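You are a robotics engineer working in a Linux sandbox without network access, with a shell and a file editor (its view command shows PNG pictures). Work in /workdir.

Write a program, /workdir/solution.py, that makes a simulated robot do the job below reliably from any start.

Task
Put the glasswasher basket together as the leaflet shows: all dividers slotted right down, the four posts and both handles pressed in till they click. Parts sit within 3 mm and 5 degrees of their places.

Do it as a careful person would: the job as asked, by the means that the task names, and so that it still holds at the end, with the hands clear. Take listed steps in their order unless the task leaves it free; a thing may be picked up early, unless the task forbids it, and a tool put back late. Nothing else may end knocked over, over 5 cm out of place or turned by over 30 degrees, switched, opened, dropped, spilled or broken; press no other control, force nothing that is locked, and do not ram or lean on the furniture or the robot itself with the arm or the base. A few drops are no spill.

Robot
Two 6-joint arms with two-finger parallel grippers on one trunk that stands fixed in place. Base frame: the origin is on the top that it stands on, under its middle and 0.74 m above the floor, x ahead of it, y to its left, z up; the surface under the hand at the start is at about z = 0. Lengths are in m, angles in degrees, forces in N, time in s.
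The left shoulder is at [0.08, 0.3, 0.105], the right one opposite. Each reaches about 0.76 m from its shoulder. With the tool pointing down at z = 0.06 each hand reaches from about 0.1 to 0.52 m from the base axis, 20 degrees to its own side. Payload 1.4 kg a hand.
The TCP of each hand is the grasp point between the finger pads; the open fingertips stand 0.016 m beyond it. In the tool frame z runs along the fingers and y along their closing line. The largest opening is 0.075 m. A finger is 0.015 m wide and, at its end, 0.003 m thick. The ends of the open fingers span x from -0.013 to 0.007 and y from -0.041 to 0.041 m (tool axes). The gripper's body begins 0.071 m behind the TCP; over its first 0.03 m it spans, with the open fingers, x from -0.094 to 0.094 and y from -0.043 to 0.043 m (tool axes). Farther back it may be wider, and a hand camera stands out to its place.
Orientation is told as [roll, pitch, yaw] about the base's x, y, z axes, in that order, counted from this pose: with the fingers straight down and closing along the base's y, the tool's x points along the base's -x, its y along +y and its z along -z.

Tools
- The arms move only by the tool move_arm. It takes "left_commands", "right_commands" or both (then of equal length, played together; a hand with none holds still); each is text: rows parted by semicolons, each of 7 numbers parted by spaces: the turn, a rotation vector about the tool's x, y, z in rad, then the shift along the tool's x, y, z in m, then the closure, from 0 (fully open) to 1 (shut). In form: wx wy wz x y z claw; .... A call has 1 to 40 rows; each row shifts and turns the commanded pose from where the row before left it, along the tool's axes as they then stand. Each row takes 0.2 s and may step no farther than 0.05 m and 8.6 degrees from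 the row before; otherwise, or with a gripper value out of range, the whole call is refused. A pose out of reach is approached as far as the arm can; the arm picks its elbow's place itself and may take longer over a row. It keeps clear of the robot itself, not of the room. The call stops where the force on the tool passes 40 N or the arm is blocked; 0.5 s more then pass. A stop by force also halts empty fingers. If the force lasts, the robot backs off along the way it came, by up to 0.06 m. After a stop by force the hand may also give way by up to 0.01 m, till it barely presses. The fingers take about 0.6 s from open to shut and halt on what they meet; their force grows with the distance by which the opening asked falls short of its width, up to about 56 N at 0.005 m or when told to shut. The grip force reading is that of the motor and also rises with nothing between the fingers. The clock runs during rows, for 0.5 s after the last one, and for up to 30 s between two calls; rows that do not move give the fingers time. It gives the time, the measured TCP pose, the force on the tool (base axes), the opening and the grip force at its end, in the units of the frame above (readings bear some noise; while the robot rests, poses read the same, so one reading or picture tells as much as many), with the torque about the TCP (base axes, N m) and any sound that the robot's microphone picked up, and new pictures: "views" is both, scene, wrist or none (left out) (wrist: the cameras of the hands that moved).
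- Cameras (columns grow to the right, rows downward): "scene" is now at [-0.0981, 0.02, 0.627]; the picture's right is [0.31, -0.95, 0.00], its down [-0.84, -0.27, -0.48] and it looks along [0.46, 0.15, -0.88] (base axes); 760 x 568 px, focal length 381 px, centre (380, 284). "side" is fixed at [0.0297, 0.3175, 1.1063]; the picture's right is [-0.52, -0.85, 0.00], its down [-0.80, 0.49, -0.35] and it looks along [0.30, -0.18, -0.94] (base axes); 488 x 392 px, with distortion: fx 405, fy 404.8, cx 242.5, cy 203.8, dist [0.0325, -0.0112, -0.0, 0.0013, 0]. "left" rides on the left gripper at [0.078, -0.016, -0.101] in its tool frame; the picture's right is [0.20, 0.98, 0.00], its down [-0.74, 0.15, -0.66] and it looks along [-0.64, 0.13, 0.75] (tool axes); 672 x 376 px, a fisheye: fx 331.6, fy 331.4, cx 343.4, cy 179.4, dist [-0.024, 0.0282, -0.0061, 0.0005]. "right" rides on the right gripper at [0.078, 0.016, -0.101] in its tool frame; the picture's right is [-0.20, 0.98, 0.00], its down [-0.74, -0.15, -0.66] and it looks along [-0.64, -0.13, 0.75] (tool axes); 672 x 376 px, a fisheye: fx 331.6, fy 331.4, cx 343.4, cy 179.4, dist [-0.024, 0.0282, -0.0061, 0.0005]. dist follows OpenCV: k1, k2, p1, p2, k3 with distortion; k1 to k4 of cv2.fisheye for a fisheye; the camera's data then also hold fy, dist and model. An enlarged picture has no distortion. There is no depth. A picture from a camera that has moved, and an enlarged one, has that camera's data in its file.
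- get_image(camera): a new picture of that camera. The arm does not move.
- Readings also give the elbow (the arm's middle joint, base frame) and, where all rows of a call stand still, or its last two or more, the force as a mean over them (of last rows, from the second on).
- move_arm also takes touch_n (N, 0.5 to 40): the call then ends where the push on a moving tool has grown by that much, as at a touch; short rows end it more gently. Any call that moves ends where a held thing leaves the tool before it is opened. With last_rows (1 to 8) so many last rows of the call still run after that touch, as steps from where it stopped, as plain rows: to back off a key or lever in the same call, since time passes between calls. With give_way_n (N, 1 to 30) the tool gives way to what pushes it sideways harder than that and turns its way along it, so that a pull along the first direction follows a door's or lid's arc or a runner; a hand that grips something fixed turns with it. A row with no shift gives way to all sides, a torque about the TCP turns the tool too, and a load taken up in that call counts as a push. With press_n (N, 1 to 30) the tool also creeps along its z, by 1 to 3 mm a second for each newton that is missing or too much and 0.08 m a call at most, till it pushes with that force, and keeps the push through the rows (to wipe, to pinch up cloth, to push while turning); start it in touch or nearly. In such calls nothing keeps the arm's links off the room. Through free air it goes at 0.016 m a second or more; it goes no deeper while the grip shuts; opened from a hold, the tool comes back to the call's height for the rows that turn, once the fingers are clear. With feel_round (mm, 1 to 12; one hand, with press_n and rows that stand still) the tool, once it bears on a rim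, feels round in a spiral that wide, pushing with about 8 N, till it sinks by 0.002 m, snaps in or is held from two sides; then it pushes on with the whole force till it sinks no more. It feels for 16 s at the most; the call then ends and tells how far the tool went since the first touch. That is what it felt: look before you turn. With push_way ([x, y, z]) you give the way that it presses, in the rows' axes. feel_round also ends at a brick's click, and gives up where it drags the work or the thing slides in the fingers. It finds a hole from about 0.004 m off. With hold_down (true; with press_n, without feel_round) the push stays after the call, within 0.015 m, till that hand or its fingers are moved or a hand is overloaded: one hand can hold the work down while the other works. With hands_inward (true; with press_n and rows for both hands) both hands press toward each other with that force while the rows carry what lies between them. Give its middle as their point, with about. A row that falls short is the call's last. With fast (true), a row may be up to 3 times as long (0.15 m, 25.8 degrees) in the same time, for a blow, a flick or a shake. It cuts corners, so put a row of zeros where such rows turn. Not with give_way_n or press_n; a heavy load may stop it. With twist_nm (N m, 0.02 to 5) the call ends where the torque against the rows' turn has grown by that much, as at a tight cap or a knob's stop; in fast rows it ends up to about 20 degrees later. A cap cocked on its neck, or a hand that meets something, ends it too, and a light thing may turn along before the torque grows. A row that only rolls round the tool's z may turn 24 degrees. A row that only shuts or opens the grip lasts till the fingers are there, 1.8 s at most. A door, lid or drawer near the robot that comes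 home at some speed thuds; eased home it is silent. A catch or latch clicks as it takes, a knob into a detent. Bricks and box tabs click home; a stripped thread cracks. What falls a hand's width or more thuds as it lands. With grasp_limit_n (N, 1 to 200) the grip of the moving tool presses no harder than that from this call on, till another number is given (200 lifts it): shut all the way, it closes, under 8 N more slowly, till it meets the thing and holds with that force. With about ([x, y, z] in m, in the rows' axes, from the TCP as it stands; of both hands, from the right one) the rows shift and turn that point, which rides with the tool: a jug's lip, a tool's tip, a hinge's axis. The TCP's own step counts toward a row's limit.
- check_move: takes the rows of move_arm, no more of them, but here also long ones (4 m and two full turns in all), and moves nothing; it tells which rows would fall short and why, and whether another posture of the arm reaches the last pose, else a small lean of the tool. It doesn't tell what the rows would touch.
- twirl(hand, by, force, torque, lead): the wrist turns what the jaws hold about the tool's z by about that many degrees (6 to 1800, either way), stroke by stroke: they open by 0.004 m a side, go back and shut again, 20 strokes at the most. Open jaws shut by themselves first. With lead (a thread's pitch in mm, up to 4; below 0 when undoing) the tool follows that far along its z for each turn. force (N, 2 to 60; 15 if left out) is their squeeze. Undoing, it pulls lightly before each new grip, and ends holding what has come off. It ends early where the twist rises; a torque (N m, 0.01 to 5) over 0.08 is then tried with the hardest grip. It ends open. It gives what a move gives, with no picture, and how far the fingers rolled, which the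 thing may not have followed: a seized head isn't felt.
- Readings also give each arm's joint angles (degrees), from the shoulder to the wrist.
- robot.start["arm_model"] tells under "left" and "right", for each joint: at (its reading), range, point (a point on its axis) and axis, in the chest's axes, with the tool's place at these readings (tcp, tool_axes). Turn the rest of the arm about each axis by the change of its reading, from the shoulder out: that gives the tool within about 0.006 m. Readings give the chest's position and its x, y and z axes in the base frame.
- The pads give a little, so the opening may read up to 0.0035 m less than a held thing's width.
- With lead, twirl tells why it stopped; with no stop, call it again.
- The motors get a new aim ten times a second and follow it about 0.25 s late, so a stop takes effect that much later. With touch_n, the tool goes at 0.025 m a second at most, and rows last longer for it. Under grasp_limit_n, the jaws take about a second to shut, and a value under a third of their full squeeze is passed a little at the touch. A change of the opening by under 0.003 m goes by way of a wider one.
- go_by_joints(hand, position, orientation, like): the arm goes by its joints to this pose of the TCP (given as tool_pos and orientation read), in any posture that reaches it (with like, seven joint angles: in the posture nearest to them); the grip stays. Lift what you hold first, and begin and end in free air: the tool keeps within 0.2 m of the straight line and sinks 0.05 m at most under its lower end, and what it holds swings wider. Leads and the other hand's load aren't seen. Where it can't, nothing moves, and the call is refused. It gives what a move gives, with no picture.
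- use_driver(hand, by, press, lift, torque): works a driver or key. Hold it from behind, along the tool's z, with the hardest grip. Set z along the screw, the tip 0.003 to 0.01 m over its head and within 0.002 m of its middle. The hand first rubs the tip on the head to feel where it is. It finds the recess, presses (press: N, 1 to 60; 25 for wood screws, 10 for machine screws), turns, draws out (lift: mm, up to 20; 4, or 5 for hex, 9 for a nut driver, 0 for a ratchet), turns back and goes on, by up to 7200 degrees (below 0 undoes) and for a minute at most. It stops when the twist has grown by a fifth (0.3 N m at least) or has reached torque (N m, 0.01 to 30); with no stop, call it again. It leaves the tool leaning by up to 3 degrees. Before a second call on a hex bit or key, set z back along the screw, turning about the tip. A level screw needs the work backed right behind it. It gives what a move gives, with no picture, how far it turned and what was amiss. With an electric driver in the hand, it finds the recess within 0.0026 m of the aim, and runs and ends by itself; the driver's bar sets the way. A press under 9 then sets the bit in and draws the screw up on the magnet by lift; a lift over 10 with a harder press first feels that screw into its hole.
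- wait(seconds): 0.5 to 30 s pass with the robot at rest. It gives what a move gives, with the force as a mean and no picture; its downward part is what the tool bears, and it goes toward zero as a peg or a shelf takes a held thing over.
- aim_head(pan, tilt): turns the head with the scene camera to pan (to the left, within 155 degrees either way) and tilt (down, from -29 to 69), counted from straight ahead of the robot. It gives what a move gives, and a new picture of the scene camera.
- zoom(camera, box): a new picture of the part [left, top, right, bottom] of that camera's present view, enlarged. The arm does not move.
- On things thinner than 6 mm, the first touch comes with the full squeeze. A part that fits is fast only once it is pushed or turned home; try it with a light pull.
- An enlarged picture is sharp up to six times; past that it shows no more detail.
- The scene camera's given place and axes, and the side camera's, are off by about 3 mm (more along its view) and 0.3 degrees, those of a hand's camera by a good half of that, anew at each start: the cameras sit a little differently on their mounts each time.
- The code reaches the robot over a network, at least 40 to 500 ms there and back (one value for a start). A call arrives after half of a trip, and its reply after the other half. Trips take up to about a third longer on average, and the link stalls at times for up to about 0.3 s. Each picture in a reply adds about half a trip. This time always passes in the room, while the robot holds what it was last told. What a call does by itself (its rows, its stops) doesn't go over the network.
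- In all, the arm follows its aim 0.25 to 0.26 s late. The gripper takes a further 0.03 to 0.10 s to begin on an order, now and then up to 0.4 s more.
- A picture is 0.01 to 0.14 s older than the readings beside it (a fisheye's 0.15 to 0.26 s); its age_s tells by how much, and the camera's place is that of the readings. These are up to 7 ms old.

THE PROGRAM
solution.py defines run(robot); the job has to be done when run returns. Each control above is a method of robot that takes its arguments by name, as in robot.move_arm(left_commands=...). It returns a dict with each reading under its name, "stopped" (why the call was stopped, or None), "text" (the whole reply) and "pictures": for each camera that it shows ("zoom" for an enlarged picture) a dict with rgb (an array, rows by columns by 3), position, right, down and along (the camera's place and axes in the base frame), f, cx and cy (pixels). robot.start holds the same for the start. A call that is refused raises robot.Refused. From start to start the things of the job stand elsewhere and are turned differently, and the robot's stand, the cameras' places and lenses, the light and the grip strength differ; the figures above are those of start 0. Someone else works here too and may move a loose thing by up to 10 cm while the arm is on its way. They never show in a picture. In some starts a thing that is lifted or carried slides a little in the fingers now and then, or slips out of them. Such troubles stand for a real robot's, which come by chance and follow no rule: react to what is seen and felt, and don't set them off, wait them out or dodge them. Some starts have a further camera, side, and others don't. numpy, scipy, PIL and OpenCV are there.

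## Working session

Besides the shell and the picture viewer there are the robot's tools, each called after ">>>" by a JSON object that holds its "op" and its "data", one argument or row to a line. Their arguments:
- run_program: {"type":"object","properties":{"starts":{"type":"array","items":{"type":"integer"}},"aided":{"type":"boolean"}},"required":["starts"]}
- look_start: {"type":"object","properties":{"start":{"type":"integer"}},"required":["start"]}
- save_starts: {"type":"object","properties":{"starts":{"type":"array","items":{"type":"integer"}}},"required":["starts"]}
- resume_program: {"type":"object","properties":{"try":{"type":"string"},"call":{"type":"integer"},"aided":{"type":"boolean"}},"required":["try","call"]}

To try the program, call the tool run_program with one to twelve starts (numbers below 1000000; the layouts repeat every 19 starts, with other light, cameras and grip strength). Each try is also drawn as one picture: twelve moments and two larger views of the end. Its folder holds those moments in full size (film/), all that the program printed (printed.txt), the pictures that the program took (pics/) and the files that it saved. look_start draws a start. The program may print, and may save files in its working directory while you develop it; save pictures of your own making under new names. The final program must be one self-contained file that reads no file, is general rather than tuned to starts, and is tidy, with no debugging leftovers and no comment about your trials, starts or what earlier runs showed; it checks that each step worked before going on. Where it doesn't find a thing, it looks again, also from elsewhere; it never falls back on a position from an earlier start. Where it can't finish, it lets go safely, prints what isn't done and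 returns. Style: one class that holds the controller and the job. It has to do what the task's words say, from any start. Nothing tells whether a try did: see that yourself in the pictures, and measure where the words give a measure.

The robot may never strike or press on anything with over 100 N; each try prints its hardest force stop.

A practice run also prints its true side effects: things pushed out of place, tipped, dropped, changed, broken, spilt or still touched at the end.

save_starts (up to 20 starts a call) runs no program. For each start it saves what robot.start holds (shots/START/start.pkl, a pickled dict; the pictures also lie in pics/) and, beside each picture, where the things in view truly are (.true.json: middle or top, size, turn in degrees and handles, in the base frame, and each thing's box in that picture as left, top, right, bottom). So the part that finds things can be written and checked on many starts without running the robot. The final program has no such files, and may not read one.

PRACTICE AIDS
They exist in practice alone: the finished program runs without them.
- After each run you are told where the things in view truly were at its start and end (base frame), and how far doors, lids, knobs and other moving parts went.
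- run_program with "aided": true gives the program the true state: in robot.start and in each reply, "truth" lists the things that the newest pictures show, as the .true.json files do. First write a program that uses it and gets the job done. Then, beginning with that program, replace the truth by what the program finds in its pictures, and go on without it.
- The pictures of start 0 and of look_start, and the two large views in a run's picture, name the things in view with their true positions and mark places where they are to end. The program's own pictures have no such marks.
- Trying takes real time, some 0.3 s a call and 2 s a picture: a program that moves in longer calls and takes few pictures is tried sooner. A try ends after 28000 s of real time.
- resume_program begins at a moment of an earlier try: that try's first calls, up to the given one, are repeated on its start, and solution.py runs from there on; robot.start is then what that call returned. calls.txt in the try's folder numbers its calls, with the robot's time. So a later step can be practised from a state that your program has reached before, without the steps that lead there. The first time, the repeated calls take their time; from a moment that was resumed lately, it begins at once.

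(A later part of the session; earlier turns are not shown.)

```bash
cd /workdir && ls && wc -l src/*.py && cat src/d_arms.py && cat dev/he4.py
```

```text
brief.sh
build.sh
dev
mont.py
pics
runs
shots
show.sh
solution.py
src
src_014
src_015
src_016
src_017
src_018
src_019
src_020
src_handover
start0
tmp
   72 src/a_geometry.py
  187 src/b_shapes.py
  286 src/c_vision.py
  145 src/d_arms.py
  458 src/e_job.py
  311 src/f_steps.py
 1459 total


# ---------------------------------------------------------------- arms

JOINTS = [0, 1, 3, 4, 5, 6]
STIFFNESS = np.array([80, 80, 80, 10, 10, 10])  # N m per radian
MAST = [(Record(boxes=np.array([(0, 0, .06, .045, .045, .06)])), pose()),
        (Record(boxes=np.array([(0, 0, .27, .028, .028, .27)])), pose(.1 * Z, -22 * DEG * Y))]


def arm_geometry(start, side):
    model = start['arm_model'][side]
    chest = frame(start['chest position'], start['chest axes'])
    arm = Record(side=side, sign=1 if side == 'left' else -1,
                 at=np.radians(model['at'])[JOINTS], limits=np.radians(model['range'])[JOINTS],
                 points=apply(chest, np.array(model['point'])[JOINTS]),
                 axes=unit(np.array(model['axis'])[JOINTS]) @ chest[:3, :3].T,
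                 tool=chest @ frame(model['tcp'], model['tool_axes']))
    base, shoulder, elbow, cuff, wrist, roll = arm.points
    arm.wrist = wrist + arm.axes[4] * dot(roll - wrist, arm.axes[4])
    arm.straight = arm.at[2] - np.arccos(dot(unit(elbow - shoulder), unit(cuff - elbow)))
    arm.limits += np.array([1, -1]) * DEG
    arm.limits[2, 0] = arm.straight + 9 * DEG
    arm.foot = np.array([(*base[:2] + (0, y), .04, .045) for y in (-.07, .07)])
    motor = unit(wrist - arm.wrist)
    links = [(0, base * (1, 1, .5), shoulder, 2, .06), (1, shoulder, elbow, 5, .045),
             (2, elbow, cuff, 5, .045), (3, cuff, arm.wrist, 2, .042),
             (3, arm.wrist + .05 * motor, arm.wrist + .075 * motor, 2, .04)]
    arm.links = [(link, np.c_[np.linspace(a, b, count), [radius] * count])
                 for link, a, b, count, radius in links]
    return arm


def link_poses(arm, q):
    T = pose(turn=(q - arm.at)[..., None] * arm.axes)
    T[..., :3, 3] = arm.points - (T[..., :3, :3] @ arm.points[..., None])[..., 0]
    for i in range(1, 6):
        T[..., i, :, :] = T[..., i - 1, :, :] @ T[..., i, :, :]
    return T


def tool_at(arm, q):
    return link_poses(arm, q)[..., 5, :, :] @ arm.tool


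def jacobian(arm, q):
    """Shift and turn of the tool for a turn of each joint."""
    links = link_poses(arm, q)
    axes = (links[:, :3, :3] @ arm.axes[..., None])[..., 0]
    points = apply(links, arm.points[:, None])[:, 0]
    return np.c_[np.cross(axes, (links[5] @ arm.tool)[:3, 3] - points), axes].T


def joints_for(arm, tools):
    """Joint angles, with the elbow up, for tool poses or as near to them as the arm gets."""
    def in_plane(vector, normal):
        return dot(vector, np.cross(normal, Z)) - 1j * vector[..., 2]

    motion = tools @ inv(arm.tool)
    rotation = motion[..., :3, :3]
    base, shoulder, elbow, cuff = arm.points[:4]
    pitch_axis, swing_axis, roll_axis = arm.axes[3:]
    wrist = rotation @ arm.wrist + motion[..., :3, 3] - base
    normal = unit(np.cross(Z, wrist))
    roll = rotation @ roll_axis
    swing = unit(np.cross(normal, roll))
    root, upper, fore, neck, ahead = in_plane(np.array(
        [shoulder - base, elbow - shoulder, cuff - elbow, arm.wrist - cuff, swing_axis]), pitch_axis)
    pitch = in_plane(swing, normal) / ahead
    span = in_plane(wrist, normal) - root - neck * pitch
    bend = (np.abs(span) ** 2 - abs(upper) ** 2 - abs(fore) ** 2) / (2 * abs(upper * fore))
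    bend = np.arccos(np.clip(bend, -1, np.cos(arm.limits[2, 0] - arm.straight))) - np.angle(fore / upper)
    lean = np.angle(span) - np.angle(upper + fore * np.exp(1j * bend))
    own = (swing[..., None, :] @ rotation)[..., 0, :]
    q = arm.at + np.stack([
        np.arctan2(np.cross(pitch_axis, normal) @ arm.axes[0], normal @ pitch_axis),
        lean, bend, np.angle(pitch) - lean - bend,
        np.arccos(np.clip(dot(normal, roll), -1, 1)) - np.arccos(dot(pitch_axis, roll_axis)),
        np.arctan2(np.cross(own, swing_axis) @ roll_axis, own @ swing_axis)], -1)
    return np.clip((q + np.pi) % (2 * np.pi) - np.pi, *arm.limits.T)


def slack(arm, q):
    """Degrees left to the nearest joint limit; 2 mm of stretch or of room ahead of the base count as one."""
    room = np.minimum(q - arm.limits[:, 0], arm.limits[:, 1] - q) / DEG
    stretch = np.cos((arm.limits[2, 0] - arm.straight) / 2) - np.cos((q[..., 2] - arm.straight) / 2)
    links = link_poses(arm, q)
    wrist = apply(links[..., 3, :, :], [arm.wrist])[..., 0, :] - arm.points[0]
    ahead = dot(wrist, links[..., 0, :3, :3] @ np.cross(arm.axes[1], Z))
    room[..., 4] -= 12
    return np.minimum(room.min(-1), np.minimum(stretch * .51, ahead - .05) / .002)


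def hand_balls(sign, opening):
    """Balls (place, radius) that fill a gripper and its camera, in the tool's frame."""
    balls = []
    for z, far, count in ((14, -5, 4), (9, -12, 4), (3, -19, 4), (-6, -29, 5),
                          (-17, -43, 5), (-31, -64, 5), (-46, -90, 6)):
        radius = 1.5 + .18 * (16 - z)
        balls += [(x, side * (opening / MM / 2 + radius), z, radius) for side in SIGNS
                  for x in np.linspace(8 - radius, far + radius, count)]
    balls += [(x, y, -71, 15) for x in (-79, -55, -30, -6) for y in (-29, 0, 29)]
    balls += [(-44, 0, z, 31) for z in (-105, -135)] + [(-78, 0, -96, 19)]
    balls += [(x, -sign * 12, -115, 9) for x in (0, 20, 40, 60)] + [(86, -sign * 16, -111, 18)]
    return np.array(balls) * MM


def carried(T, balls):
    places = apply(T, balls[:, :3])
    return np.concatenate([places, np.broadcast_to(balls[:, 3:], places.shape[:-1] + (1,))], -1)


def link_balls(arm, q):
    links = link_poses(arm, q)
    return np.concatenate([carried(links[..., i, :, :], balls) for i, balls in arm.links], -2)


def gap(balls, others):
    """Least distance between sets of balls."""
    a, b = balls[..., :3], others[..., :3]
    squares = dot(a, a)[..., None] + dot(b, b)[..., None, :] - 2 * a @ np.swapaxes(b, -1, -2)
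    return (np.sqrt(np.abs(squares)) - balls[..., 3:] - others[..., None, :, 3]).min((-1, -2))


def clearance(balls, things):
    """Least distance from each set of balls to the table and the things, up to 5 cm."""
    every = np.float32(balls.reshape(-1, 4))
    room = np.minimum(every[:, 2] - every[:, 3], .05)
    for thing, T in things:
        local = apply(np.float32(inv(T)), every[:, :3])
        low = (thing.boxes[:, :3] - thing.boxes[:, 3:]).min(0) - .05
        high = (thing.boxes[:, :3] + thing.boxes[:, 3:]).max(0) + .05
        near = np.flatnonzero(np.maximum(low - local, local - high).max(1) < every[:, 3])
        beyond = np.abs(local[near, None] - thing.boxes[:, :3]) - thing.boxes[:, 3:]
        apart = np.linalg.norm(np.maximum(beyond, 0), axis=2) + np.minimum(beyond.max(2), 0)
        room[near] = np.minimum(room[near], apart.min(1) - every[near, 3])
    return room.reshape(balls.shape[:-1]).min(-1)


def corrected(arm, tools, sense=1):
    """True poses of the hand for poses as read (sense 1), or the other way round (sense -1)."""
    wrist = link_poses(arm, joints_for(arm, tools))[..., 4, :3, :3]
    result = pose(turn=sense * wrist @ arm.twist) @ tools
    result[..., :3, 3] = tools[..., :3, 3] + sense * arm.offset
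    return result
from he2 import *
def bent(arm, tools, turns):
    q = joints_for(arm, tools)
    return tool_at(arm, q + turns) @ inv(tool_at(arm, q)) @ tools
def as_true(arm, tools, errors):
    e = errors * ERRORS
    return pose(e[..., 6:9], e[..., 9:12]) @ bent(arm, tools, e[..., :6]) @ pose(e[..., 12:])
def as_read(arm, tools, errors):
    e = errors * ERRORS
    return bent(arm, inv(pose(e[6:9], e[9:12])) @ tools @ pose(-e[12:]), -e[:6])
def test(drift,noise,name=''):
  E={'fetch':[],'install':[],'same':[],'fit':[],'trip':[]}; big=[]
  for run,arm,R in D:
    errors=np.zeros(15); spread=np.eye(15)
    for i,r in enumerate(R):
        read=tool_at(arm,r['q']); e=err(arm,r); tool=pose(turn=e[3:]*DEG)@read; tool[:3,3]=read[:3,3]+r['offset']
        misses=inv(as_true(arm,read,errors+np.eye(16,15,-1)/100))@tool
        misses=np.c_[misses[:,:3,3],turn_of(misses)]; slopes=100*(misses[0]-misses[1:]).T
        m=np.r_[misses[0,:3]/MM,misses[0,3:]/DEG]
        if r['step']!='calibrate': E[r['step'] if r['first'] else 'same'].append(m)
        if r['step']!='calibrate' and (np.linalg.norm(m[:3])>12 or np.linalg.norm(m[3:])>2.5): big.append((run,arm.side,i,r['step'],np.round(m,1).tolist()))
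        spread=spread+drift*np.eye(15)
        gain=spread@slopes.T@inv(slopes@spread@slopes.T+np.diag(np.r_[[MM]*3,[.25*DEG]*3]*noise)**2)
        errors=errors+gain@misses[0]; spread=spread-gain@slopes@spread
        x=inv(as_true(arm,read,errors))@tool; E['fit'].append(np.r_[x[:3,3]/MM,turn_of(x)/DEG])
        x=inv(as_read(arm,as_true(arm,read,errors),errors))@read; E['trip'].append(np.r_[x[:3,3]/MM,turn_of(x)/DEG])
  print('drift',drift,'noise',noise,name)
  for k in E: report('   '+k,E[k])
  return big
ERRORS=np.r_[np.array([.3,.5,1.1,2.1,1.5,1.8])*DEG,[6*MM]*3,[.6*DEG]*3,[1.5*MM]*3]
for d in (.001,.004,.015): big=test(d,0)
print(*big,sep='\n')
```

```bash
cd /workdir && cat src/e_job.py
```

```text
# ---------------------------------------------------------------- the job

FULL_OPENING = .075
HOVER = .03
PAD_TORQUE = .45  # N m; under more, a part turns between the pads
RELAY_COST, IMPOSSIBLE = 5, 1000
BASKET_FIT, CONFIRMED_FIT = .6, .45  # a worse fit means that the basket has been moved
ATTEMPTS = 8


def raised(T, height):
    return pose(height * Z) @ T


def approach(tools, top):
    """Poses above these from which a hand looks at a part with this top: a safe one, then a close one."""
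    back = tools @ pose(-.025 * Z)
    return [pose(np.maximum(0, top + height - back[..., 2:3, 3]) * Z) @ back for height in (.038, .02)]


def on_table(T):
    return pose(T[:3, 3] * (1, 1, 0), turn_of(T) * Z)


def sits(kind, T, place):
    """Whether a part that was seen at T is in this place."""
    return T is not None and np.abs(apply(inv(place) @ T, kind.ends) - kind.ends).max() < .004


def penalty(shortfall):
    return np.maximum(shortfall, 0) ** 2


class BasketAssembly:
    """The controller and the job.  A step that fails raises RuntimeError."""

    def __init__(self, robot):
        self.robot, self.state = robot, robot.start
        self.pictures = dict(robot.start['pictures'])
        self.gains = {name: white_balance(picture['rgb']) for name, picture in self.pictures.items()}
        self.arms = [arm_geometry(robot.start, side) for side in ('left', 'right')]
        for arm in self.arms:
            arm.command = self.reading(arm)
            arm.mount = inv(arm.command) @ camera_pose(self.pictures[arm.side])
            arm.opening, arm.load, arm.in_step, arm.tried = FULL_OPENING, None, False, []
            arm.twist, arm.offset, arm.offsets = np.zeros(3), np.zeros(3), []
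        self.levelling, self.heading = pose(), 0
        self.basket, self.least_fit = None, BASKET_FIT
        self.seated, self.loose = [], []
        self.snapped = False
        self.failures = (RuntimeError, ValueError, robot.Refused)
        self.pans = [Record(pose=None, racks=racks, parts=list(stock)) for racks, stock in zip(RACKS, STOCKS)]
        self.fixtures = []

    # ------------------------------------------------------------ readings

    def ask(self, control, **arguments):
        """Calls the robot, and listens for the snap of a part going home."""
        reply = getattr(self.robot, control)(**arguments)
        self.snapped |= 'snap' in reply['text']
        return reply

    def reading(self, arm):
        angles = Rotation.from_euler('xyz', self.state[arm.side + '_orientation'], degrees=True)
        return pose(self.state[arm.side + '_tool_pos'], angles.as_rotvec()) @ HAND_DOWN

    def joints(self, arm):
        return np.radians(self.state[arm.side + '_joint angles'])[JOINTS]

    def upward_force(self, arm):
        return self.state[arm.side + '_force'][2]

    def tool(self, arm):
        return corrected(arm, self.reading(arm))

    def other(self, arm):
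        return self.arms[arm is self.arms[0]]

    def eye(self):
        return apply(self.levelling, self.pictures['scene']['position'])

    def limbs(self, arm, bulk=1):
        return np.vstack([arm.foot, link_balls(arm, self.joints(arm)) * (1, 1, 1, bulk)])

    def body(self, arm, bulk=1):
        hand = hand_balls(arm.sign, self.state[arm.side + '_gripper_width'])
        return np.vstack([self.limbs(arm, bulk), carried(self.tool(arm), hand)])

    def assembly(self):
        return [(BASKET, pose())] + self.seated + self.loose

    def things(self):
        """All that stands on the table, as far as it is known."""
        things = MAST + self.fixtures
        if self.basket is not None:
            things += placed(self.basket, self.assembly())
        for pan in self.pans:
            if pan.pose is not None:
                things += placed(pan.pose, [(PAN, pose())] + pan.racks + pan.parts)
        return things

    def loads(self):
        return [(arm.load.kind, self.tool(arm) @ inv(arm.load.grip)) for arm in self.arms if arm.load]

    # ------------------------------------------------------------ moving

    def play(self, arm, commands, rest=2):
        """Sends the hand through these poses, as read, or as near to them as it gets."""
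        commands = list(commands) or [arm.command]
        commands = tool_at(arm, joints_for(arm, np.array(commands + commands[-1:] * rest)))
        closure = np.clip(1 - arm.opening / FULL_OPENING, 0, 1)
        for batch in np.split(commands, range(40, len(commands), 40)):
            starts = [arm.command, *batch[:-1]]
            steps = inv(starts) @ batch
            rows = np.c_[turn_of(steps), steps[:, :3, 3], np.full(len(steps), closure)]
            text = '; '.join(' '.join(f'{value:.6f}' for value in row) for row in rows)
            self.state = self.ask('move_arm', **{arm.side + '_commands': text})
            arm.command = batch[-1]
            if self.state['stopped']:
                arm.command, arm.in_step = self.reading(arm), False
                raise RuntimeError(self.state['stopped'])
            short = re.search(r'out of reach\D*(\d+)', self.state['text'])
            if short:
                arm.command, arm.in_step = starts[int(short[1]) - 1], False
                raise RuntimeError(f'the {arm.side} arm fell short')
            if arm.load and not self.holds(arm, arm.load.kind):
                raise RuntimeError(f'the {arm.load.kind.name} has slipped out')

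    def holds(self, arm, kind):
        return max(kind.thickness - .0045, .001) < self.state[arm.side + '_gripper_width'] < kind.thickness + .003

    def get_in_step(self, arm):
        """Rows count from the robot's commanded pose; this makes that pose known."""
        here = {'position': 'tool_pos', 'orientation': 'orientation', 'like': 'joint angles'}
        reading = self.reading(arm)
        with suppress(self.robot.Refused):
            self.state = self.ask('go_by_joints', hand=arm.side, **{
                name: list(self.state[f'{arm.side}_{key}']) for name, key in here.items()})
            arm.command, arm.in_step = reading, True

    def glide(self, arm, *commands, step=.012, **options):
        way = []
        for start, end in zip((arm.command,) + commands, commands):
            way += between(start, end, step)
        self.play(arm, way, **options)

    def set_opening(self, arm, opening):
        arm.opening = opening
        self.play(arm, [], rest=4)

    def settle(self, arm, tool):
        """Brings the hand to a nearby true pose, making up for the joints' friction."""
        target = corrected(arm, tool, -1)
        for share in (1, .9, .7, .7):
            miss = inv(self.reading(arm)) @ target
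            if np.linalg.norm(miss[:3, 3]) < 1.5 * MM and np.linalg.norm(turn_of(miss)) < .8 * DEG:
                return
            self.glide(arm, arm.command @ pose(share * miss[:3, 3], share * turn_of(miss)))
            lag = np.linalg.norm((arm.command - self.reading(arm))[:3, 3])
            if lag > (.02 if self.upward_force(arm) > 7 else .035):
                raise RuntimeError(f'the {arm.side} hand is held up')

    def route(self, arm, start, end):
        """Joint angles along a short way that keeps the hand and its load clear."""
        things, neighbour = self.things(), self.body(self.other(arm))
        own = hand_balls(arm.sign, max(arm.opening, self.state[arm.side + '_gripper_width']))
        if arm.load:
            own = np.vstack([own, carried(inv(arm.load.grip), arm.load.kind.balls)])

        def dense(corners, count):
            share = np.linspace(0, 1, count, endpoint=False)[:, None]
            return np.vstack([a + share * (b - a) for a, b in zip(corners, corners[1:])] + [end])

        def judge(vias):
            q = dense([start, *vias, end], 9)
            tools, links = corrected(arm, tool_at(arm, q)), link_balls(arm, q)
            balls = np.concatenate([carried(tools, own), links[:, 7:]], 1)
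            room = np.minimum(clearance(balls, things), gap(balls, neighbour) - .01)
            room = np.min([room, gap(carried(tools, own), links[:, :7]), gap(carried(tools, own), arm.foot)], 0)
            steps = np.linalg.norm(np.diff(balls[:, ::6, :3], axis=0), axis=2).max(1)
            gone = np.r_[0, steps.cumsum()]
            wanted = np.minimum(.03, np.minimum(room[0] + .25 * gone, room[-1] + .25 * (gone[-1] - gone)))
            risk = penalty((wanted - room) / .005).max() + penalty(1 - slack(arm, q[1:-1])).max()
            return gone[-1] + risk, risk, vias

        def drawn_back(q, height):
            for _ in range(3):
                slopes = jacobian(arm, q) * np.array([1, 1, 1, .2, .2, .2])[:, None]
                slopes[:, 3] *= q[3] < arm.limits[3, 1] - 8 * DEG
                q = q + slopes.T @ np.linalg.solve(slopes @ slopes.T + 1e-4 * np.eye(6), np.r_[Z, 0 * Z]) * height / 3
            return q

        best = judge([start + (end - start) / 3, end + (start - end) / 3])
        for a, b in product((.03, .07, .12), repeat=2):
            if best[1] > .1:
                best = min(best, judge([drawn_back(start, a), drawn_back(end, b)]), key=lambda way: way[0])
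        random = np.random.default_rng(0)
        for attempt in range(250):
            if best[1] < .1 + attempt / 200:
                break
            change = random.normal(size=(2, 6)) * random.choice([3, 8, 20]) * DEG * (random.random((2, 6)) < .5)
            best = min(best, judge(best[2] + change), key=lambda way: way[0])
        if best[1] > 25:
            raise RuntimeError(f'no clear way for the {arm.side} arm')
        return dense([start, *best[2], end], 40)

    def travel(self, arm, tool):
        """Takes the hand through free air to a true pose."""
        if not arm.in_step:
            self.get_in_step(arm)
        if arm.offsets:
            arm.offset = min(arm.offsets, key=lambda known: np.linalg.norm(known[0] - tool[:3, 3]))[1]
        target = corrected(arm, tool, -1)
        end = joints_for(arm, target)
        if np.linalg.norm((tool_at(arm, end) - target)[:3, 3]) > .015:
            raise RuntimeError(f'the {arm.side} arm does not reach there')
        way = tool_at(arm, self.route(arm, self.joints(arm), end))
        steps = inv(way[:-1]) @ way[1:]
        length = np.r_[0, np.maximum(np.linalg.norm(steps[:, :3, 3], axis=1) / .03,
                                     np.linalg.norm(turn_of(steps), axis=1) / (6 * DEG)).cumsum()]
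        rows = np.arange(int(length[-1]) + 4)
        pace = np.minimum(1, (np.minimum(rows, rows[::-1]) + 1) / 4).cumsum()
        marks = np.searchsorted(length, pace[:-1] / pace[-1] * length[-1])
        self.glide(arm, *way[marks], target, step=.045)

    def park(self, arm):
        """Takes the arm out of the head camera's sight of the work."""
        place = arm.points[0] * (1, 1, 0) + (.24, .02 * arm.sign, .46)
        if np.linalg.norm(self.tool(arm)[:3, 3] - place) > .03:
            self.travel(arm, pose(place, -80 * DEG * Y) @ HAND_DOWN)

    # ------------------------------------------------------------ looking

    def aim_head(self, heading):
        before = camera_pose(self.pictures['scene'])
        self.state = self.ask('aim_head', pan=float(heading), tilt=55)
        self.pictures['scene'] = self.state['pictures']['scene']
        turn = camera_pose(self.pictures['scene']) @ inv(before)
        self.levelling, self.heading = turn @ self.levelling @ inv(turn), heading

    def look_round(self, find, name):
        """Calls find with the head turned this way and that till it gives something."""
        for heading in (self.heading, self.heading, 45, -45, 0):
            self.aim_head(heading)
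            found = find()
            if found is not None:
                return found
        raise RuntimeError(name + ' is not in sight')

    def view(self, camera, picture, correction):
        image = cv2.GaussianBlur(picture['rgb'].astype(np.float32) * self.gains[camera], (0, 0), .8)
        return Record(image=image, pose=correction @ camera_pose(picture), focal=picture['f'],
                      centre=np.array([picture['cx'], picture['cy']]), things=[],
                      balls=np.vstack([self.body(arm, bulk=1.4) for arm in self.arms]))

    def scene_view(self, points=None):
        """The head camera's picture, enlarged round these points."""
        whole = self.view('scene', self.pictures['scene'], self.levelling)
        size = np.array(whole.image.shape[1::-1])
        pixels = np.array([0 * size, size]) if points is None else project(whole, points)[0]
        half = size / 2 * np.clip(((np.ptp(pixels, axis=0) + 24) / size).max(), 1 / 6, 1)
        middle = np.clip((pixels.min(0) + pixels.max(0)) / 2, half, size - half)
        box = [int(value) for value in (*(middle - half), *(middle + half))]
        return self.view('scene', self.ask('zoom', camera='scene', box=box)['pictures']['zoom'], self.levelling)

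    def wrist_view(self, arm):
        height, width = self.pictures[arm.side]['rgb'].shape[:2]
        box = [int(.14 * width), 0, int(.86 * width), int(.7 * height)]
        picture = self.ask('zoom', camera=arm.side, box=box)['pictures']['zoom']
        return self.view(arm.side, picture, self.tool(arm) @ inv(self.reading(arm)))

    def learn_hand(self, arm, tool):
        """Notes how far the true pose of the hand is from its reading."""
        reading = self.reading(arm)
        wrist = link_poses(arm, self.joints(arm))[4, :3, :3]
        arm.twist, arm.offset = turn_of(tool @ inv(reading)) @ wrist, (tool - reading)[:3, 3]
        arm.offsets = [known for known in arm.offsets if np.linalg.norm(known[0] - tool[:3, 3]) > .05]
        arm.offsets.append((tool[:3, 3], arm.offset))

    def locate_hand(self, arm, group, where, things=()):
        """Learns where the hand truly is from its camera's view of a group with a known pose."""
        view, tool = self.wrist_view(arm), self.tool(arm)
        view.things = list(things)
        result = solve([(group, where, view, [-1])], [doubt(tool, 1.5 if arm.offsets else 3, 6)], tries=8)
        if result.quality < .5:
            raise RuntimeError(f'the camera of the {arm.side} hand does not show what it should')
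        self.learn_hand(arm, result.moves[0] @ tool)

    def search_basket(self):
        """Searches all that the head camera sees for the basket."""
        for guess in search([(BASKET, pose())], self.scene_view()):
            if self.basket is not None and dot(guess[:3, 0], self.basket[:3, 0]) < 0:
                guess = guess @ flat(0, 0, 0, 180)
            view = self.scene_view(apply(guess, corners_of([(BASKET, pose())])))
            view.things = self.loads()
            result = fit(self.assembly(), view, guess, (.4, .4, 2), 8)
            if result.quality > .5:
                return result.pose
        return None

    def find_basket(self):
        """Finds the basket, faces it and corrects the head camera's pose by it."""
        seen = self.look_round(self.search_basket, 'the basket')
        self.heading = .7 * np.arctan2(seen[1, 3], seen[0, 3]) / DEG
        self.level_camera(self.look_round(self.search_basket, 'the basket'))

    def level_camera(self, seen):
        """Corrects the head camera's pose so that the basket stands flat on the table."""
        eye = self.eye()
        upright = pose(turn=np.cross(seen[:3, 2], Z))
        ray = upright[:3, :3] @ (seen[:3, 3] - eye)
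        self.basket = upright @ seen
        self.basket[:3, 3] = eye - ray * eye[2] / ray[2]
        self.levelling = self.basket @ inv(seen) @ self.levelling

    def check_basket(self, view):
        """Follows the basket in a scene view; gives its fit near its last place."""
        view.things = self.loads()
        result = fit(self.assembly(), view, on_table(self.basket), (.15, .15, 1), (4, 4, .5), enough=.65)
        if result.quality > .6:
            self.basket = result.pose
        return result

    def basket_view(self, parts=()):
        return self.scene_view(corners_of(placed(self.basket, [(BASKET, pose()), *parts])))

    def follow_basket(self, parts=()):
        """A view of the basket and these parts; if the basket has been moved, it is searched for."""
        view = self.basket_view(parts)
        if self.check_basket(view).quality > .7:
            return view
        self.find_basket()
        return self.basket_view(parts)

    def measure_pan(self, pan, guess):
        """Measures where a pan near this pose and the parts in it stand."""
        group, others = pan.racks + pan.parts, placed(self.basket, self.assembly()) + self.loads()
        view = self.scene_view(apply(guess, corners_of(group)))
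        view.things = others
        result = fit(group, view, guess, (.3, .3, 2), (6, 6, 1.5))
        if result.quality < .55:
            return None
        pan.pose = on_table(result.pose)
        for index, (kind, local) in enumerate(pan.parts):
            view.things = others + placed(result.pose, pan.racks + pan.parts[:index] + pan.parts[index + 1:])
            own = fit([(kind, pose())], view, result.pose @ local, .1, (.2 if kind.pins else 4, .2, .2), enough=.6)
            if own.quality > .55:
                pan.parts[index] = kind, inv(result.pose) @ own.pose
        return pan

    def search_pan(self, pan):
        view = self.scene_view()
        view.things = placed(self.basket, self.assembly()) + self.loads()
        guesses = search(pan.racks + pan.parts, view)
        return next((pan for guess in guesses if self.measure_pan(pan, guess)), None)

    def find_pan(self, pan):
        if pan.pose is None or not self.measure_pan(pan, pan.pose):
            ahead = self.heading
            self.look_round(lambda: self.search_pan(pan), 'a pan')
            self.aim_head(ahead)

    def sight_load(self, arm):
        """Measures the hand and the part in it against the basket; gives the part's pose.
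        The part stays between the pads, but its weight may have drawn it down or turned it."""
        load, tool = arm.load, self.tool(arm)
        guess, held = tool @ inv(load.first_grip), [(load.kind, pose())]
        nearby = self.basket @ pose(np.clip(apply(inv(self.basket), guess[:3, 3]), -.1, .1) * (1, 1, 0) + .07 * Z)
        scene = self.scene_view(np.vstack([corners_of(placed(tool @ inv(load.grip), held)),
                                           apply(nearby, np.array(rectangle(0, 0, .1, .06)) @ [X, Y])]))
        from_above = self.check_basket(scene)
        wrist = self.wrist_view(arm)
        beyond = Record(**{**vars(wrist), 'things': self.loads()})
        scene.things = wrist.things = placed(self.basket, self.assembly())
        sightings = [(held, guess, scene, (1, 1)), (held, guess, wrist, (0, 1)),
                     (self.assembly(), self.basket, beyond, (-1, 0))]
        pads = guess @ pose(load.first_grip[:3, 3])
        result = solve(sightings, [doubt(tool, 1, 4), doubt(pads, load.kind.play, (.7, 1, 7))],
                       start=np.outer((0, 1), load.slide))
        in_place = np.average([from_above.quality, result.shares[2]], weights=[*from_above.evidence, result.evidence[2]])
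        if result.quality < .42 or in_place < self.least_fit:
            raise RuntimeError(f'the {load.kind.name} and the basket are not seen as they should be')
        load.slide = result.state[1]
        self.learn_hand(arm, result.moves[0] @ tool)
        load.grip = inv(result.pose) @ result.moves[0] @ tool
        return result.pose

    # ------------------------------------------------------------ planning

    def stance_costs(self, arm, tools, opening, away, things):
        """How awkward it is for the hand to work at each pose and to pass the poses away from it."""
        shape, tools = tools.shape[:-2], tools.reshape(-1, 4, 4)
        costs = np.full(len(tools), np.inf)
        stations = np.stack([tools, *away(tools)], 1)
        targets = corrected(arm, stations, -1)
        q = joints_for(arm, targets)
        short = np.linalg.norm((tool_at(arm, q) - targets) * (.2, .2, .2, 1), axis=(2, 3))
        room = (slack(arm, q) - short / MM).min(1)
        able = room > -9
        if able.any():
            hand, as_read = (carried(T[able], hand_balls(arm.sign, opening)) for T in (stations, targets))
            links, guarded = link_balls(arm, q[able]), np.vstack([arm.foot, self.limbs(self.other(arm))])
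            balls = np.concatenate([hand, links[..., 7:, :]], 2)
            own = np.minimum(gap(hand, links[..., :7, :]), gap(as_read, guarded))
            free = np.min([clearance(balls, things), own - .004,
                           gap(balls, self.body(self.other(arm))) - .004], (0, 2))
            costs[able] = np.where(free > -3 * MM, penalty((12 - room[able]) / 3)
                                   + penalty((12 - free / MM) / 5) + penalty(2.5 - free / MM), np.inf)
        return costs.reshape(shape)

    def fitting_costs(self, arm, kind, place, grips):
        """For each grip, the least cost of fitting the part, and the pose that it then has."""
        goals = self.basket @ place @ kind.turns
        tools = goals[:, None] @ grips
        costs = self.stance_costs(arm, tools, kind.thickness + .012,
                                  lambda T: [raised(T, kind.entry + HOVER)], self.things() + [(kind, goals[0])])
        hand, eye = hand_balls(arm.sign, kind.thickness), self.eye()
        for i, j in np.argwhere(np.isfinite(costs)):
            tool = raised(tools[i, j], kind.entry)
            balls = np.vstack([carried(tool, hand), link_balls(arm, joints_for(arm, tool))])
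            costs[i, j] += 4 * hidden(apply(raised(goals[i], kind.entry), kind.spots), eye, balls=balls).mean()
        tilt = np.arccos(np.clip(-grips[:, 2, 2], -1, 1)) / DEG
        depth = corners_of([(kind, pose())])[:, 2].max() - grips[:, 2, 3]
        costs += (grips[:, 0, 3] / .04) ** 2 + ((tilt - 20) / 25) ** 2 + penalty((.018 - depth) / .007)
        return costs.min(0), goals[costs.argmin(0)]

    def taking_costs(self, arm, kind, where):
        """For each grip, the least cost of taking the part from there, and the hand's pose for it."""
        top = corners_of([(kind, where)])[:, 2].max()
        tools = where @ kind.turns[:, None] @ kind.grips
        costs = self.stance_costs(arm, tools, kind.thickness + .016, lambda T: approach(T, top),
                                  self.things() + [(kind, where)])
        for failed in arm.tried:
            costs += 10 * np.exp(-np.sum(((tools - failed) * (5, 5, 5, 40)) ** 2, (-1, -2)))
        return costs.min(0) + (kind.grips[:, 0, 3] / .1) ** 2, where @ kind.turns[costs.argmin(0)]

    def plan(self, kind, sources, places, first=None):
        """Shares the places out among the parts and plans the hardest move, or that of the first part.
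        If no arm does well both at a part and at its place, the part is first stood in another place."""
        def table(costs, poses):
            return np.array([[costs(arm, T)[0] for arm in self.arms] for T in poses])

        put = table(lambda arm, place: self.fitting_costs(arm, kind, place, kind.grips), places)
        take = table(lambda arm, T: self.taking_costs(arm, kind, T), sources + [self.basket @ T for T in places])
        moves = np.minimum(take[:, None] + put, IMPOSSIBLE)
        direct, onward = np.split(moves.min((2, 3)), [len(sources)])
        ways = direct[..., None] + np.where(np.eye(len(places)), 0, RELAY_COST + onward)
        costs = ways.min(1)
        source, goal = max(zip(*linear_sum_assignment(costs)),
                           key=lambda pair: (pair[0] == first, costs[pair] % IMPOSSIBLE))
        if costs[source, goal] >= IMPOSSIBLE:
            raise RuntimeError(f'no way to bring a {kind.name} to its place')
        place = ways[source, :, goal].argmin()
        side, grip = np.unravel_index(moves[source, place].argmin(), moves.shape[2:])
        return Record(arm=self.arms[side], source=source, grip=kind.grips[grip], place=places[place], goal=places[goal],
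                      pose=self.taking_costs(self.arms[side], kind, sources[source])[1][grip], cost=costs[source, goal])
```

```bash
cd /workdir && cat src/f_steps.py
```

```text
    # ------------------------------------------------------------ steps

    def survey(self):
        """Finds the basket and the pans, and where the hands truly are."""
        self.fixtures = [(Record(boxes=np.array([(.4, 0, 0, .3, 1, .095)])), pose())]  # room for the unseen things
        for arm in self.arms:
            self.park(arm)
        self.find_basket()
        for pan in self.pans:
            self.find_pan(pan)
        self.fixtures = [self.leaflet()]
        for arm in self.arms:
            self.calibrate(arm)
            self.park(arm)
        return True

    def leaflet(self):
        """Room for the leaflet, which leans close behind the basket, between the pans."""
        middle = self.basket[:3, 3]
        side = unit(self.pans[0].pose[:3, 3] - self.pans[1].pose[:3, 3])
        ahead = np.cross(side, Z) * np.sign(np.cross(side, Z) @ middle)
        depth = ((corners_of([(BASKET, self.basket)]) - middle) @ ahead).max() + .02
        foot = frame(middle + depth * ahead, [ahead, np.cross(Z, ahead), Z])
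        return Record(boxes=np.array([(.05, 0, .14, .05, .21, .14)])), foot @ pose(turn=18 * DEG * Y)

    def calibrate(self, arm):
        middle = self.basket[:3, 3]
        toward = unit((middle - arm.points[0]) * (1, 1, 0))
        heading = pose(turn=np.arctan2(toward[1], toward[0]) * Z)
        choices = np.array(list(product((.08, .12, .16, .2), (10, 20, 30))))
        tools = np.array([pose(middle - short * toward + .16 * Z) @ heading @ pose(turn=-tilt * DEG * Y) @ HAND_DOWN
                          for short, tilt in choices])
        costs = self.stance_costs(arm, tools, FULL_OPENING, lambda T: [raised(T, -.02)], self.things())
        for index in np.argsort(costs + choices @ (10, .05))[:3]:
            self.travel(arm, tools[index])
            with suppress(RuntimeError):
                return self.locate_hand(arm, self.assembly(), self.basket)
        raise RuntimeError(f'the {arm.side} hand cannot be located')

    def fetch(self, kind, places):
        """Takes a part that stands loose in the basket, or else one from its pan; gives the arm."""
        pan = next(pan for pan, stock in zip(self.pans, STOCKS) if any(each is kind for each, _ in stock))
        if self.loose:
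            stock, where, group, things = self.loose, self.basket, self.assembly(), []
        else:
            self.find_pan(pan)
            stock, where, group = pan.parts, pan.pose, pan.parts + pan.racks
            things = placed(self.basket, self.assembly())
        sources = [T for each, T in placed(self.basket, self.loose) + placed(pan.pose, pan.parts) if each is kind]
        if not sources:
            raise RuntimeError(f'no {kind.name} is left')
        plan = self.plan(kind, sources, places, 0 if self.loose else None)
        arm, tool = plan.arm, plan.pose @ plan.grip
        safe, close = approach(tool, corners_of([(kind, plan.pose)])[:, 2].max())
        arm.opening = min(kind.thickness + .024, .036)
        arm.tried.append(tool)
        self.travel(arm, safe)
        for station in (close, tool):
            self.locate_hand(arm, group, where, things)
            self.settle(arm, station)
        self.set_opening(arm, 0)
        if not self.holds(arm, kind):
            raise RuntimeError(f'the fingers missed the {kind.name}')
        grip = inv(plan.pose) @ self.tool(arm)
        grip = pose(grip[:3, 3] * (1, 0, 1), np.cross(grip[:3, 1], Y)) @ pose(turn=turn_of(grip))
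        stock.pop([i for i, (each, _) in enumerate(stock) if each is kind][plan.source])
        arm.load = Record(kind=kind, grip=grip, first_grip=grip, slide=np.zeros(6), plan=plan, pan=pan)
        arm.tried.clear()
        self.snapped = False
        self.lift(arm)
        return arm

    def comes_up(self, arm):
        """Pulls lightly at a part in the basket, and looks whether it rises out of it."""
        start, low = arm.command, self.load_in_basket(arm)[2, 3]
        for pull in (.02, .03, .04):
            if not self.snapped:
                self.glide(arm, raised(start, pull), step=.008)
            if not self.snapped and self.load_in_basket(arm)[2, 3] > low + .01:
                with suppress(RuntimeError):
                    self.locate_hand(arm, self.assembly(), self.basket, self.loads())
                    if self.load_in_basket(arm)[2, 3] > low + .007:
                        return True
        return False

    def lift(self, arm):
        """Raises the held part clear; one that is fast in the basket is let go again."""
        kind, start, place = arm.load.kind, arm.command, self.load_in_basket(arm)[:3, 3]
        if (np.abs(place) > (.19, .15, .068)).any():
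            self.glide(arm, raised(start, .045), step=.008)
        elif self.comes_up(arm):
            self.glide(arm, raised(start, max(.045, .09 - place[2])), step=.008)
        else:
            self.glide(arm, start)
            self.leave(arm, home=True)
            raise RuntimeError(f'the {kind.name} is fast')

    def come_down(self, arm, command, sway):
        """Reaches a pose from above with every joint turning the same way each time."""
        above = raised(command, .03)
        aside = tool_at(arm, joints_for(arm, above) + sway)
        self.glide(arm, raised(arm.command, above[2, 3] - arm.command[2, 3]), aside, aside, above, above,
                   *between(above, command, .006), step=.009, rest=3)

    def miss(self, arm, local, height=None, share=.8):
        """Looks where the held part is.  Gives how far its ends are from their places, its lean,
        and the command that takes away a share of the miss and, if wanted, brings it to a height."""
        seen = self.sight_load(arm)
        goal, ends = self.basket @ local, arm.load.kind.ends
        off = inv(goal) @ seen
        rise = 0 if height is None else height - off[2, 3]
        wanted = goal @ pose(off[:3, 3] * (1 - share, 1 - share, 1) + share * rise * Z, (1 - share) * turn_of(off))
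        command = corrected(arm, wanted @ inv(seen) @ corrected(arm, arm.command), -1)
        return apply(off, ends) - ends, np.linalg.norm(off[:2, 2]), command

    def load_in_basket(self, arm):
        return inv(self.basket) @ self.tool(arm) @ inv(arm.load.grip)

    def height(self, arm, local):
        return (self.load_in_basket(arm) - local)[2, 3]

    def enter(self, arm, local):
        """Brings the held part close over its place, then tries it lightly till it goes in."""
        kind = arm.load.kind
        q = joints_for(arm, arm.command)
        rise = q - joints_for(arm, raised(arm.command, -.018))
        sway = np.sign(rise) * np.maximum(np.array([1.2, 2, 2, 2, 2, 2.5]) * DEG - np.abs(rise), 0)
        self.sight_load(arm)
        command = corrected(arm, raised(self.basket @ local, kind.entry + .01) @ arm.load.grip, -1)
        for share in (1, .8, .6, .6, .6):
            self.come_down(arm, command, sway)
            ends, lean, command = self.miss(arm, local, kind.entry + .005, share)
            if np.abs(ends[:, :2]).max() < 2.2 * MM and np.ptp(ends[:, 2]) < 3 * MM and lean < 1.5 * DEG:
                break
        depth = .014
        for count in range(10):
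            self.come_down(arm, raised(command, -depth), sway)
            depth = .001 if (self.reading(arm) - arm.command)[2, 3] > .005 else .003
            aside = min(count, 2.2) * np.array([np.cos(2.4 * count), np.sin(2.4 * count)])
            ends, _, command = self.miss(arm, flat(*aside) @ local)
            if ends[:, 2].max() < kind.entry - .0045 and np.abs(ends[:, 1]).max() < .005:
                return
        raise RuntimeError(f'the {kind.name} does not go in')

    def slot_down(self, arm, local):
        """Lowers a divider in its channels; where its slots meet others, it may need a shove."""
        self.glide(arm, raised(arm.command, .04 - self.height(arm, local)), step=.005)
        ends, _, command = self.miss(arm, local)
        if np.abs(ends[:, 1]).max() > .005 or ends[:, 2].max() > .054:
            raise RuntimeError(f'the {arm.load.kind.name} has missed its channel')
        self.glide(arm, command, raised(command, .02 - self.height(arm, local)), step=.003)
        lengthwise = (self.basket @ local)[:3, 0]
        for shove in (.005, -.005, .009, -.009):
            if self.height(arm, local) > .027:
                self.glide(arm, pose(shove * lengthwise) @ arm.command, arm.command, step=.002)
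        if self.height(arm, local) > .027:
            self.glide(arm, self.reading(arm))
        else:
            self.glide(arm, raised(arm.command, -.002 - self.height(arm, local)), step=.004)

    def press_home(self, arm, local):
        """Pushes a handle or a post straight down, harder and harder, till it snaps in."""
        self.glide(arm, raised(arm.command, -self.height(arm, local)), step=.003)
        resting, start, q = arm.command, self.reading(arm), joints_for(arm, arm.command)
        lever = (self.basket @ local - self.tool(arm))[:3, 3]
        give = jacobian(arm, q).T @ np.r_[-Z, np.cross(Z, lever)] / STIFFNESS
        with suppress(RuntimeError):
            for force in np.arange(2.5, min(21, PAD_TORQUE / (np.hypot(*lever[:2]) + MM)), 2.5):
                if self.snapped or np.linalg.norm((self.reading(arm) - start)[:3, 3]) > .012:
                    break
                self.glide(arm, tool_at(arm, q + force * give), step=.004, rest=1)
        self.glide(arm, resting)
        if not self.snapped and self.miss(arm, local)[0][:, 2].max() > .008:
            raise RuntimeError(f'the {arm.load.kind.name} has missed its hole')

    def release(self, arm):
        opening, arm.load = arm.load.kind.thickness + .012, None
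        self.set_opening(arm, opening)
        self.glide(arm, raised(arm.command, .04))
        self.park(arm)

    def inspect(self, kind, guesses):
        """Measures a part that stands near one of these poses, which are told from the basket."""
        view = self.follow_basket([(kind, T) for T in guesses])
        guesses = self.basket @ np.array(guesses)
        view.things = [(thing, T) for thing, T in self.things() if thing is not kind
                       or np.linalg.norm((guesses - T)[:, :3, 3], axis=1).min() > .02]
        result = max((fit([(kind, pose())], view, guess, (1, .5, .3), (1, .5, 1.5), enough=.6) for guess in guesses),
                     key=lambda result: result.quality)
        return inv(self.basket) @ result.pose if result.quality > .5 else None

    def leave(self, arm, home):
        """Lets the held part go in the basket and looks how it stands there.  It is done if it has
        snapped in or was felt to be home, and is then seen to sit in its place."""
        kind, last = arm.load.kind, self.load_in_basket(arm)
        places = next(places for each, places in STEPS if each is kind)
        last, place = min(product(last @ kind.turns, places),
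                          key=lambda pair: np.abs((pair[0] - pair[1]) * (1, 1, 1, 10)).sum())
        self.loose = [(kind, last)]
        self.release(arm)
        stands = self.inspect(kind, [place, last] if last[2, 3] > place[2, 3] + .01 else [place])
        done = self.snapped if stands is None else (home or self.snapped) and sits(kind, stands, place)
        if done:
            self.seated.append((kind, place))
        self.loose = [] if done else [(kind, last if stands is None else stands)]
        return done

    def install(self, arm, places):
        """Puts the held part in the place that was planned for it, if its grip allows."""
        kind, plan = arm.load.kind, arm.load.plan
        options = [(*self.fitting_costs(arm, kind, place, arm.load.grip[None]), place) for place in places]
        _, (goal,), place = min(options, key=lambda option: option[0][0] + 10 * (option[2] is not plan.place))
        final, local = place is plan.goal or len(places) == 1, inv(self.basket) @ goal
        self.travel(arm, raised(goal, kind.entry + HOVER) @ arm.load.grip)
        if self.check_basket(self.basket_view()).quality < self.least_fit:
            raise RuntimeError('the basket is not where it was')
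        self.enter(arm, local)
        if not kind.pins:
            self.slot_down(arm, local)
        elif final:
            self.press_home(arm, local)
        else:
            self.glide(arm, raised(arm.command, .004 - self.height(arm, local)), step=.003)
        if not self.leave(arm, home=final and not kind.pins) and final:
            raise RuntimeError(f'the {kind.name} is not right down')

    def seek(self, arm):
        """Looks for a part that has slipped out: where it was taken from, and more or less far down in its place."""
        kind, plan, pan = arm.load.kind, arm.load.plan, arm.load.pan
        self.release(arm)
        stands = self.inspect(kind, [inv(self.basket) @ plan.pose] + [raised(plan.place, up) for up in (0, .015, .03)])
        if stands is not None and (np.abs(stands[:2, 3]) < (.19, .15)).all():
            self.loose.append((kind, stands))
        elif stands is not None:
            pan.parts.append((kind, inv(pan.pose) @ plan.pose))
        else:
            print(f'A {kind.name} has slipped out and is lost')

    def recover(self):
        """Gets the hands clear after a step has failed, and looks where the basket is."""
        for arm in self.arms:
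            if arm.load and not self.holds(arm, arm.load.kind):
                self.seek(arm)
            if not arm.load and arm.opening == 0:
                self.set_opening(arm, .035)
            if arm.load:
                self.glide(arm, self.reading(arm))
                self.lift(arm)
            elif self.tool(arm)[2, 3] < .15:
                self.glide(arm, raised(self.reading(arm), .01), raised(self.reading(arm), .06))
            self.park(arm)
        if self.basket is not None:
            self.follow_basket()
            self.least_fit = CONFIRMED_FIT

    def put_back(self, arm):
        """Sets the held part down where it was taken from."""
        tool = arm.load.plan.pose @ arm.load.grip
        with suppress(*self.failures):
            self.travel(arm, raised(tool, .035))
        for _ in range(60):
            if self.tool(arm)[2, 3] > tool[2, 3] and self.upward_force(arm) < 8:
                self.glide(arm, raised(arm.command, -.005))
        self.release(arm)

    def open_places(self, places):
        return [place for place in places if not any(place is taken for _, taken in self.seated)]

    def advance(self, kind, places, count):
        """Moves a part on toward its place, unless count parts are seated; tells if they are then."""
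        if len(self.seated) < count:
            places = self.open_places(places)
            self.install(next((arm for arm in self.arms if arm.load), None) or self.fetch(kind, places), places)
        return len(self.seated) == count

    def persist(self, step, *arguments):
        """Repeats a step till it tells that it is done, getting the hands clear after each failure."""
        failed, self.least_fit = False, BASKET_FIT
        for _ in range(ATTEMPTS):
            try:
                if failed:
                    self.recover()
                failed = False
                if step(*arguments):
                    return
            except self.failures as failure:
                failed = True
                print('Setback:', failure)
        raise RuntimeError('a step keeps failing')

    def run(self):
        try:
            self.persist(self.survey)
            for kind, places in STEPS:
                for _ in places:
                    self.persist(self.advance, kind, places, len(self.seated) + 1)
            self.seated = [(kind, place) for kind, place in self.seated
                           if sits(kind, self.inspect(kind, [place]), place)]
        except self.failures as failure:
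            print('Stopped:', failure)
            for arm in self.arms:
                with suppress(*self.failures):
                    (self.put_back if arm.load else self.park)(arm)
        for kind, places in STEPS:
            if self.open_places(places):
                print(f'Not done: {len(self.open_places(places))} of the {kind.name}s')


def run(robot):
    BasketAssembly(robot).run()
```

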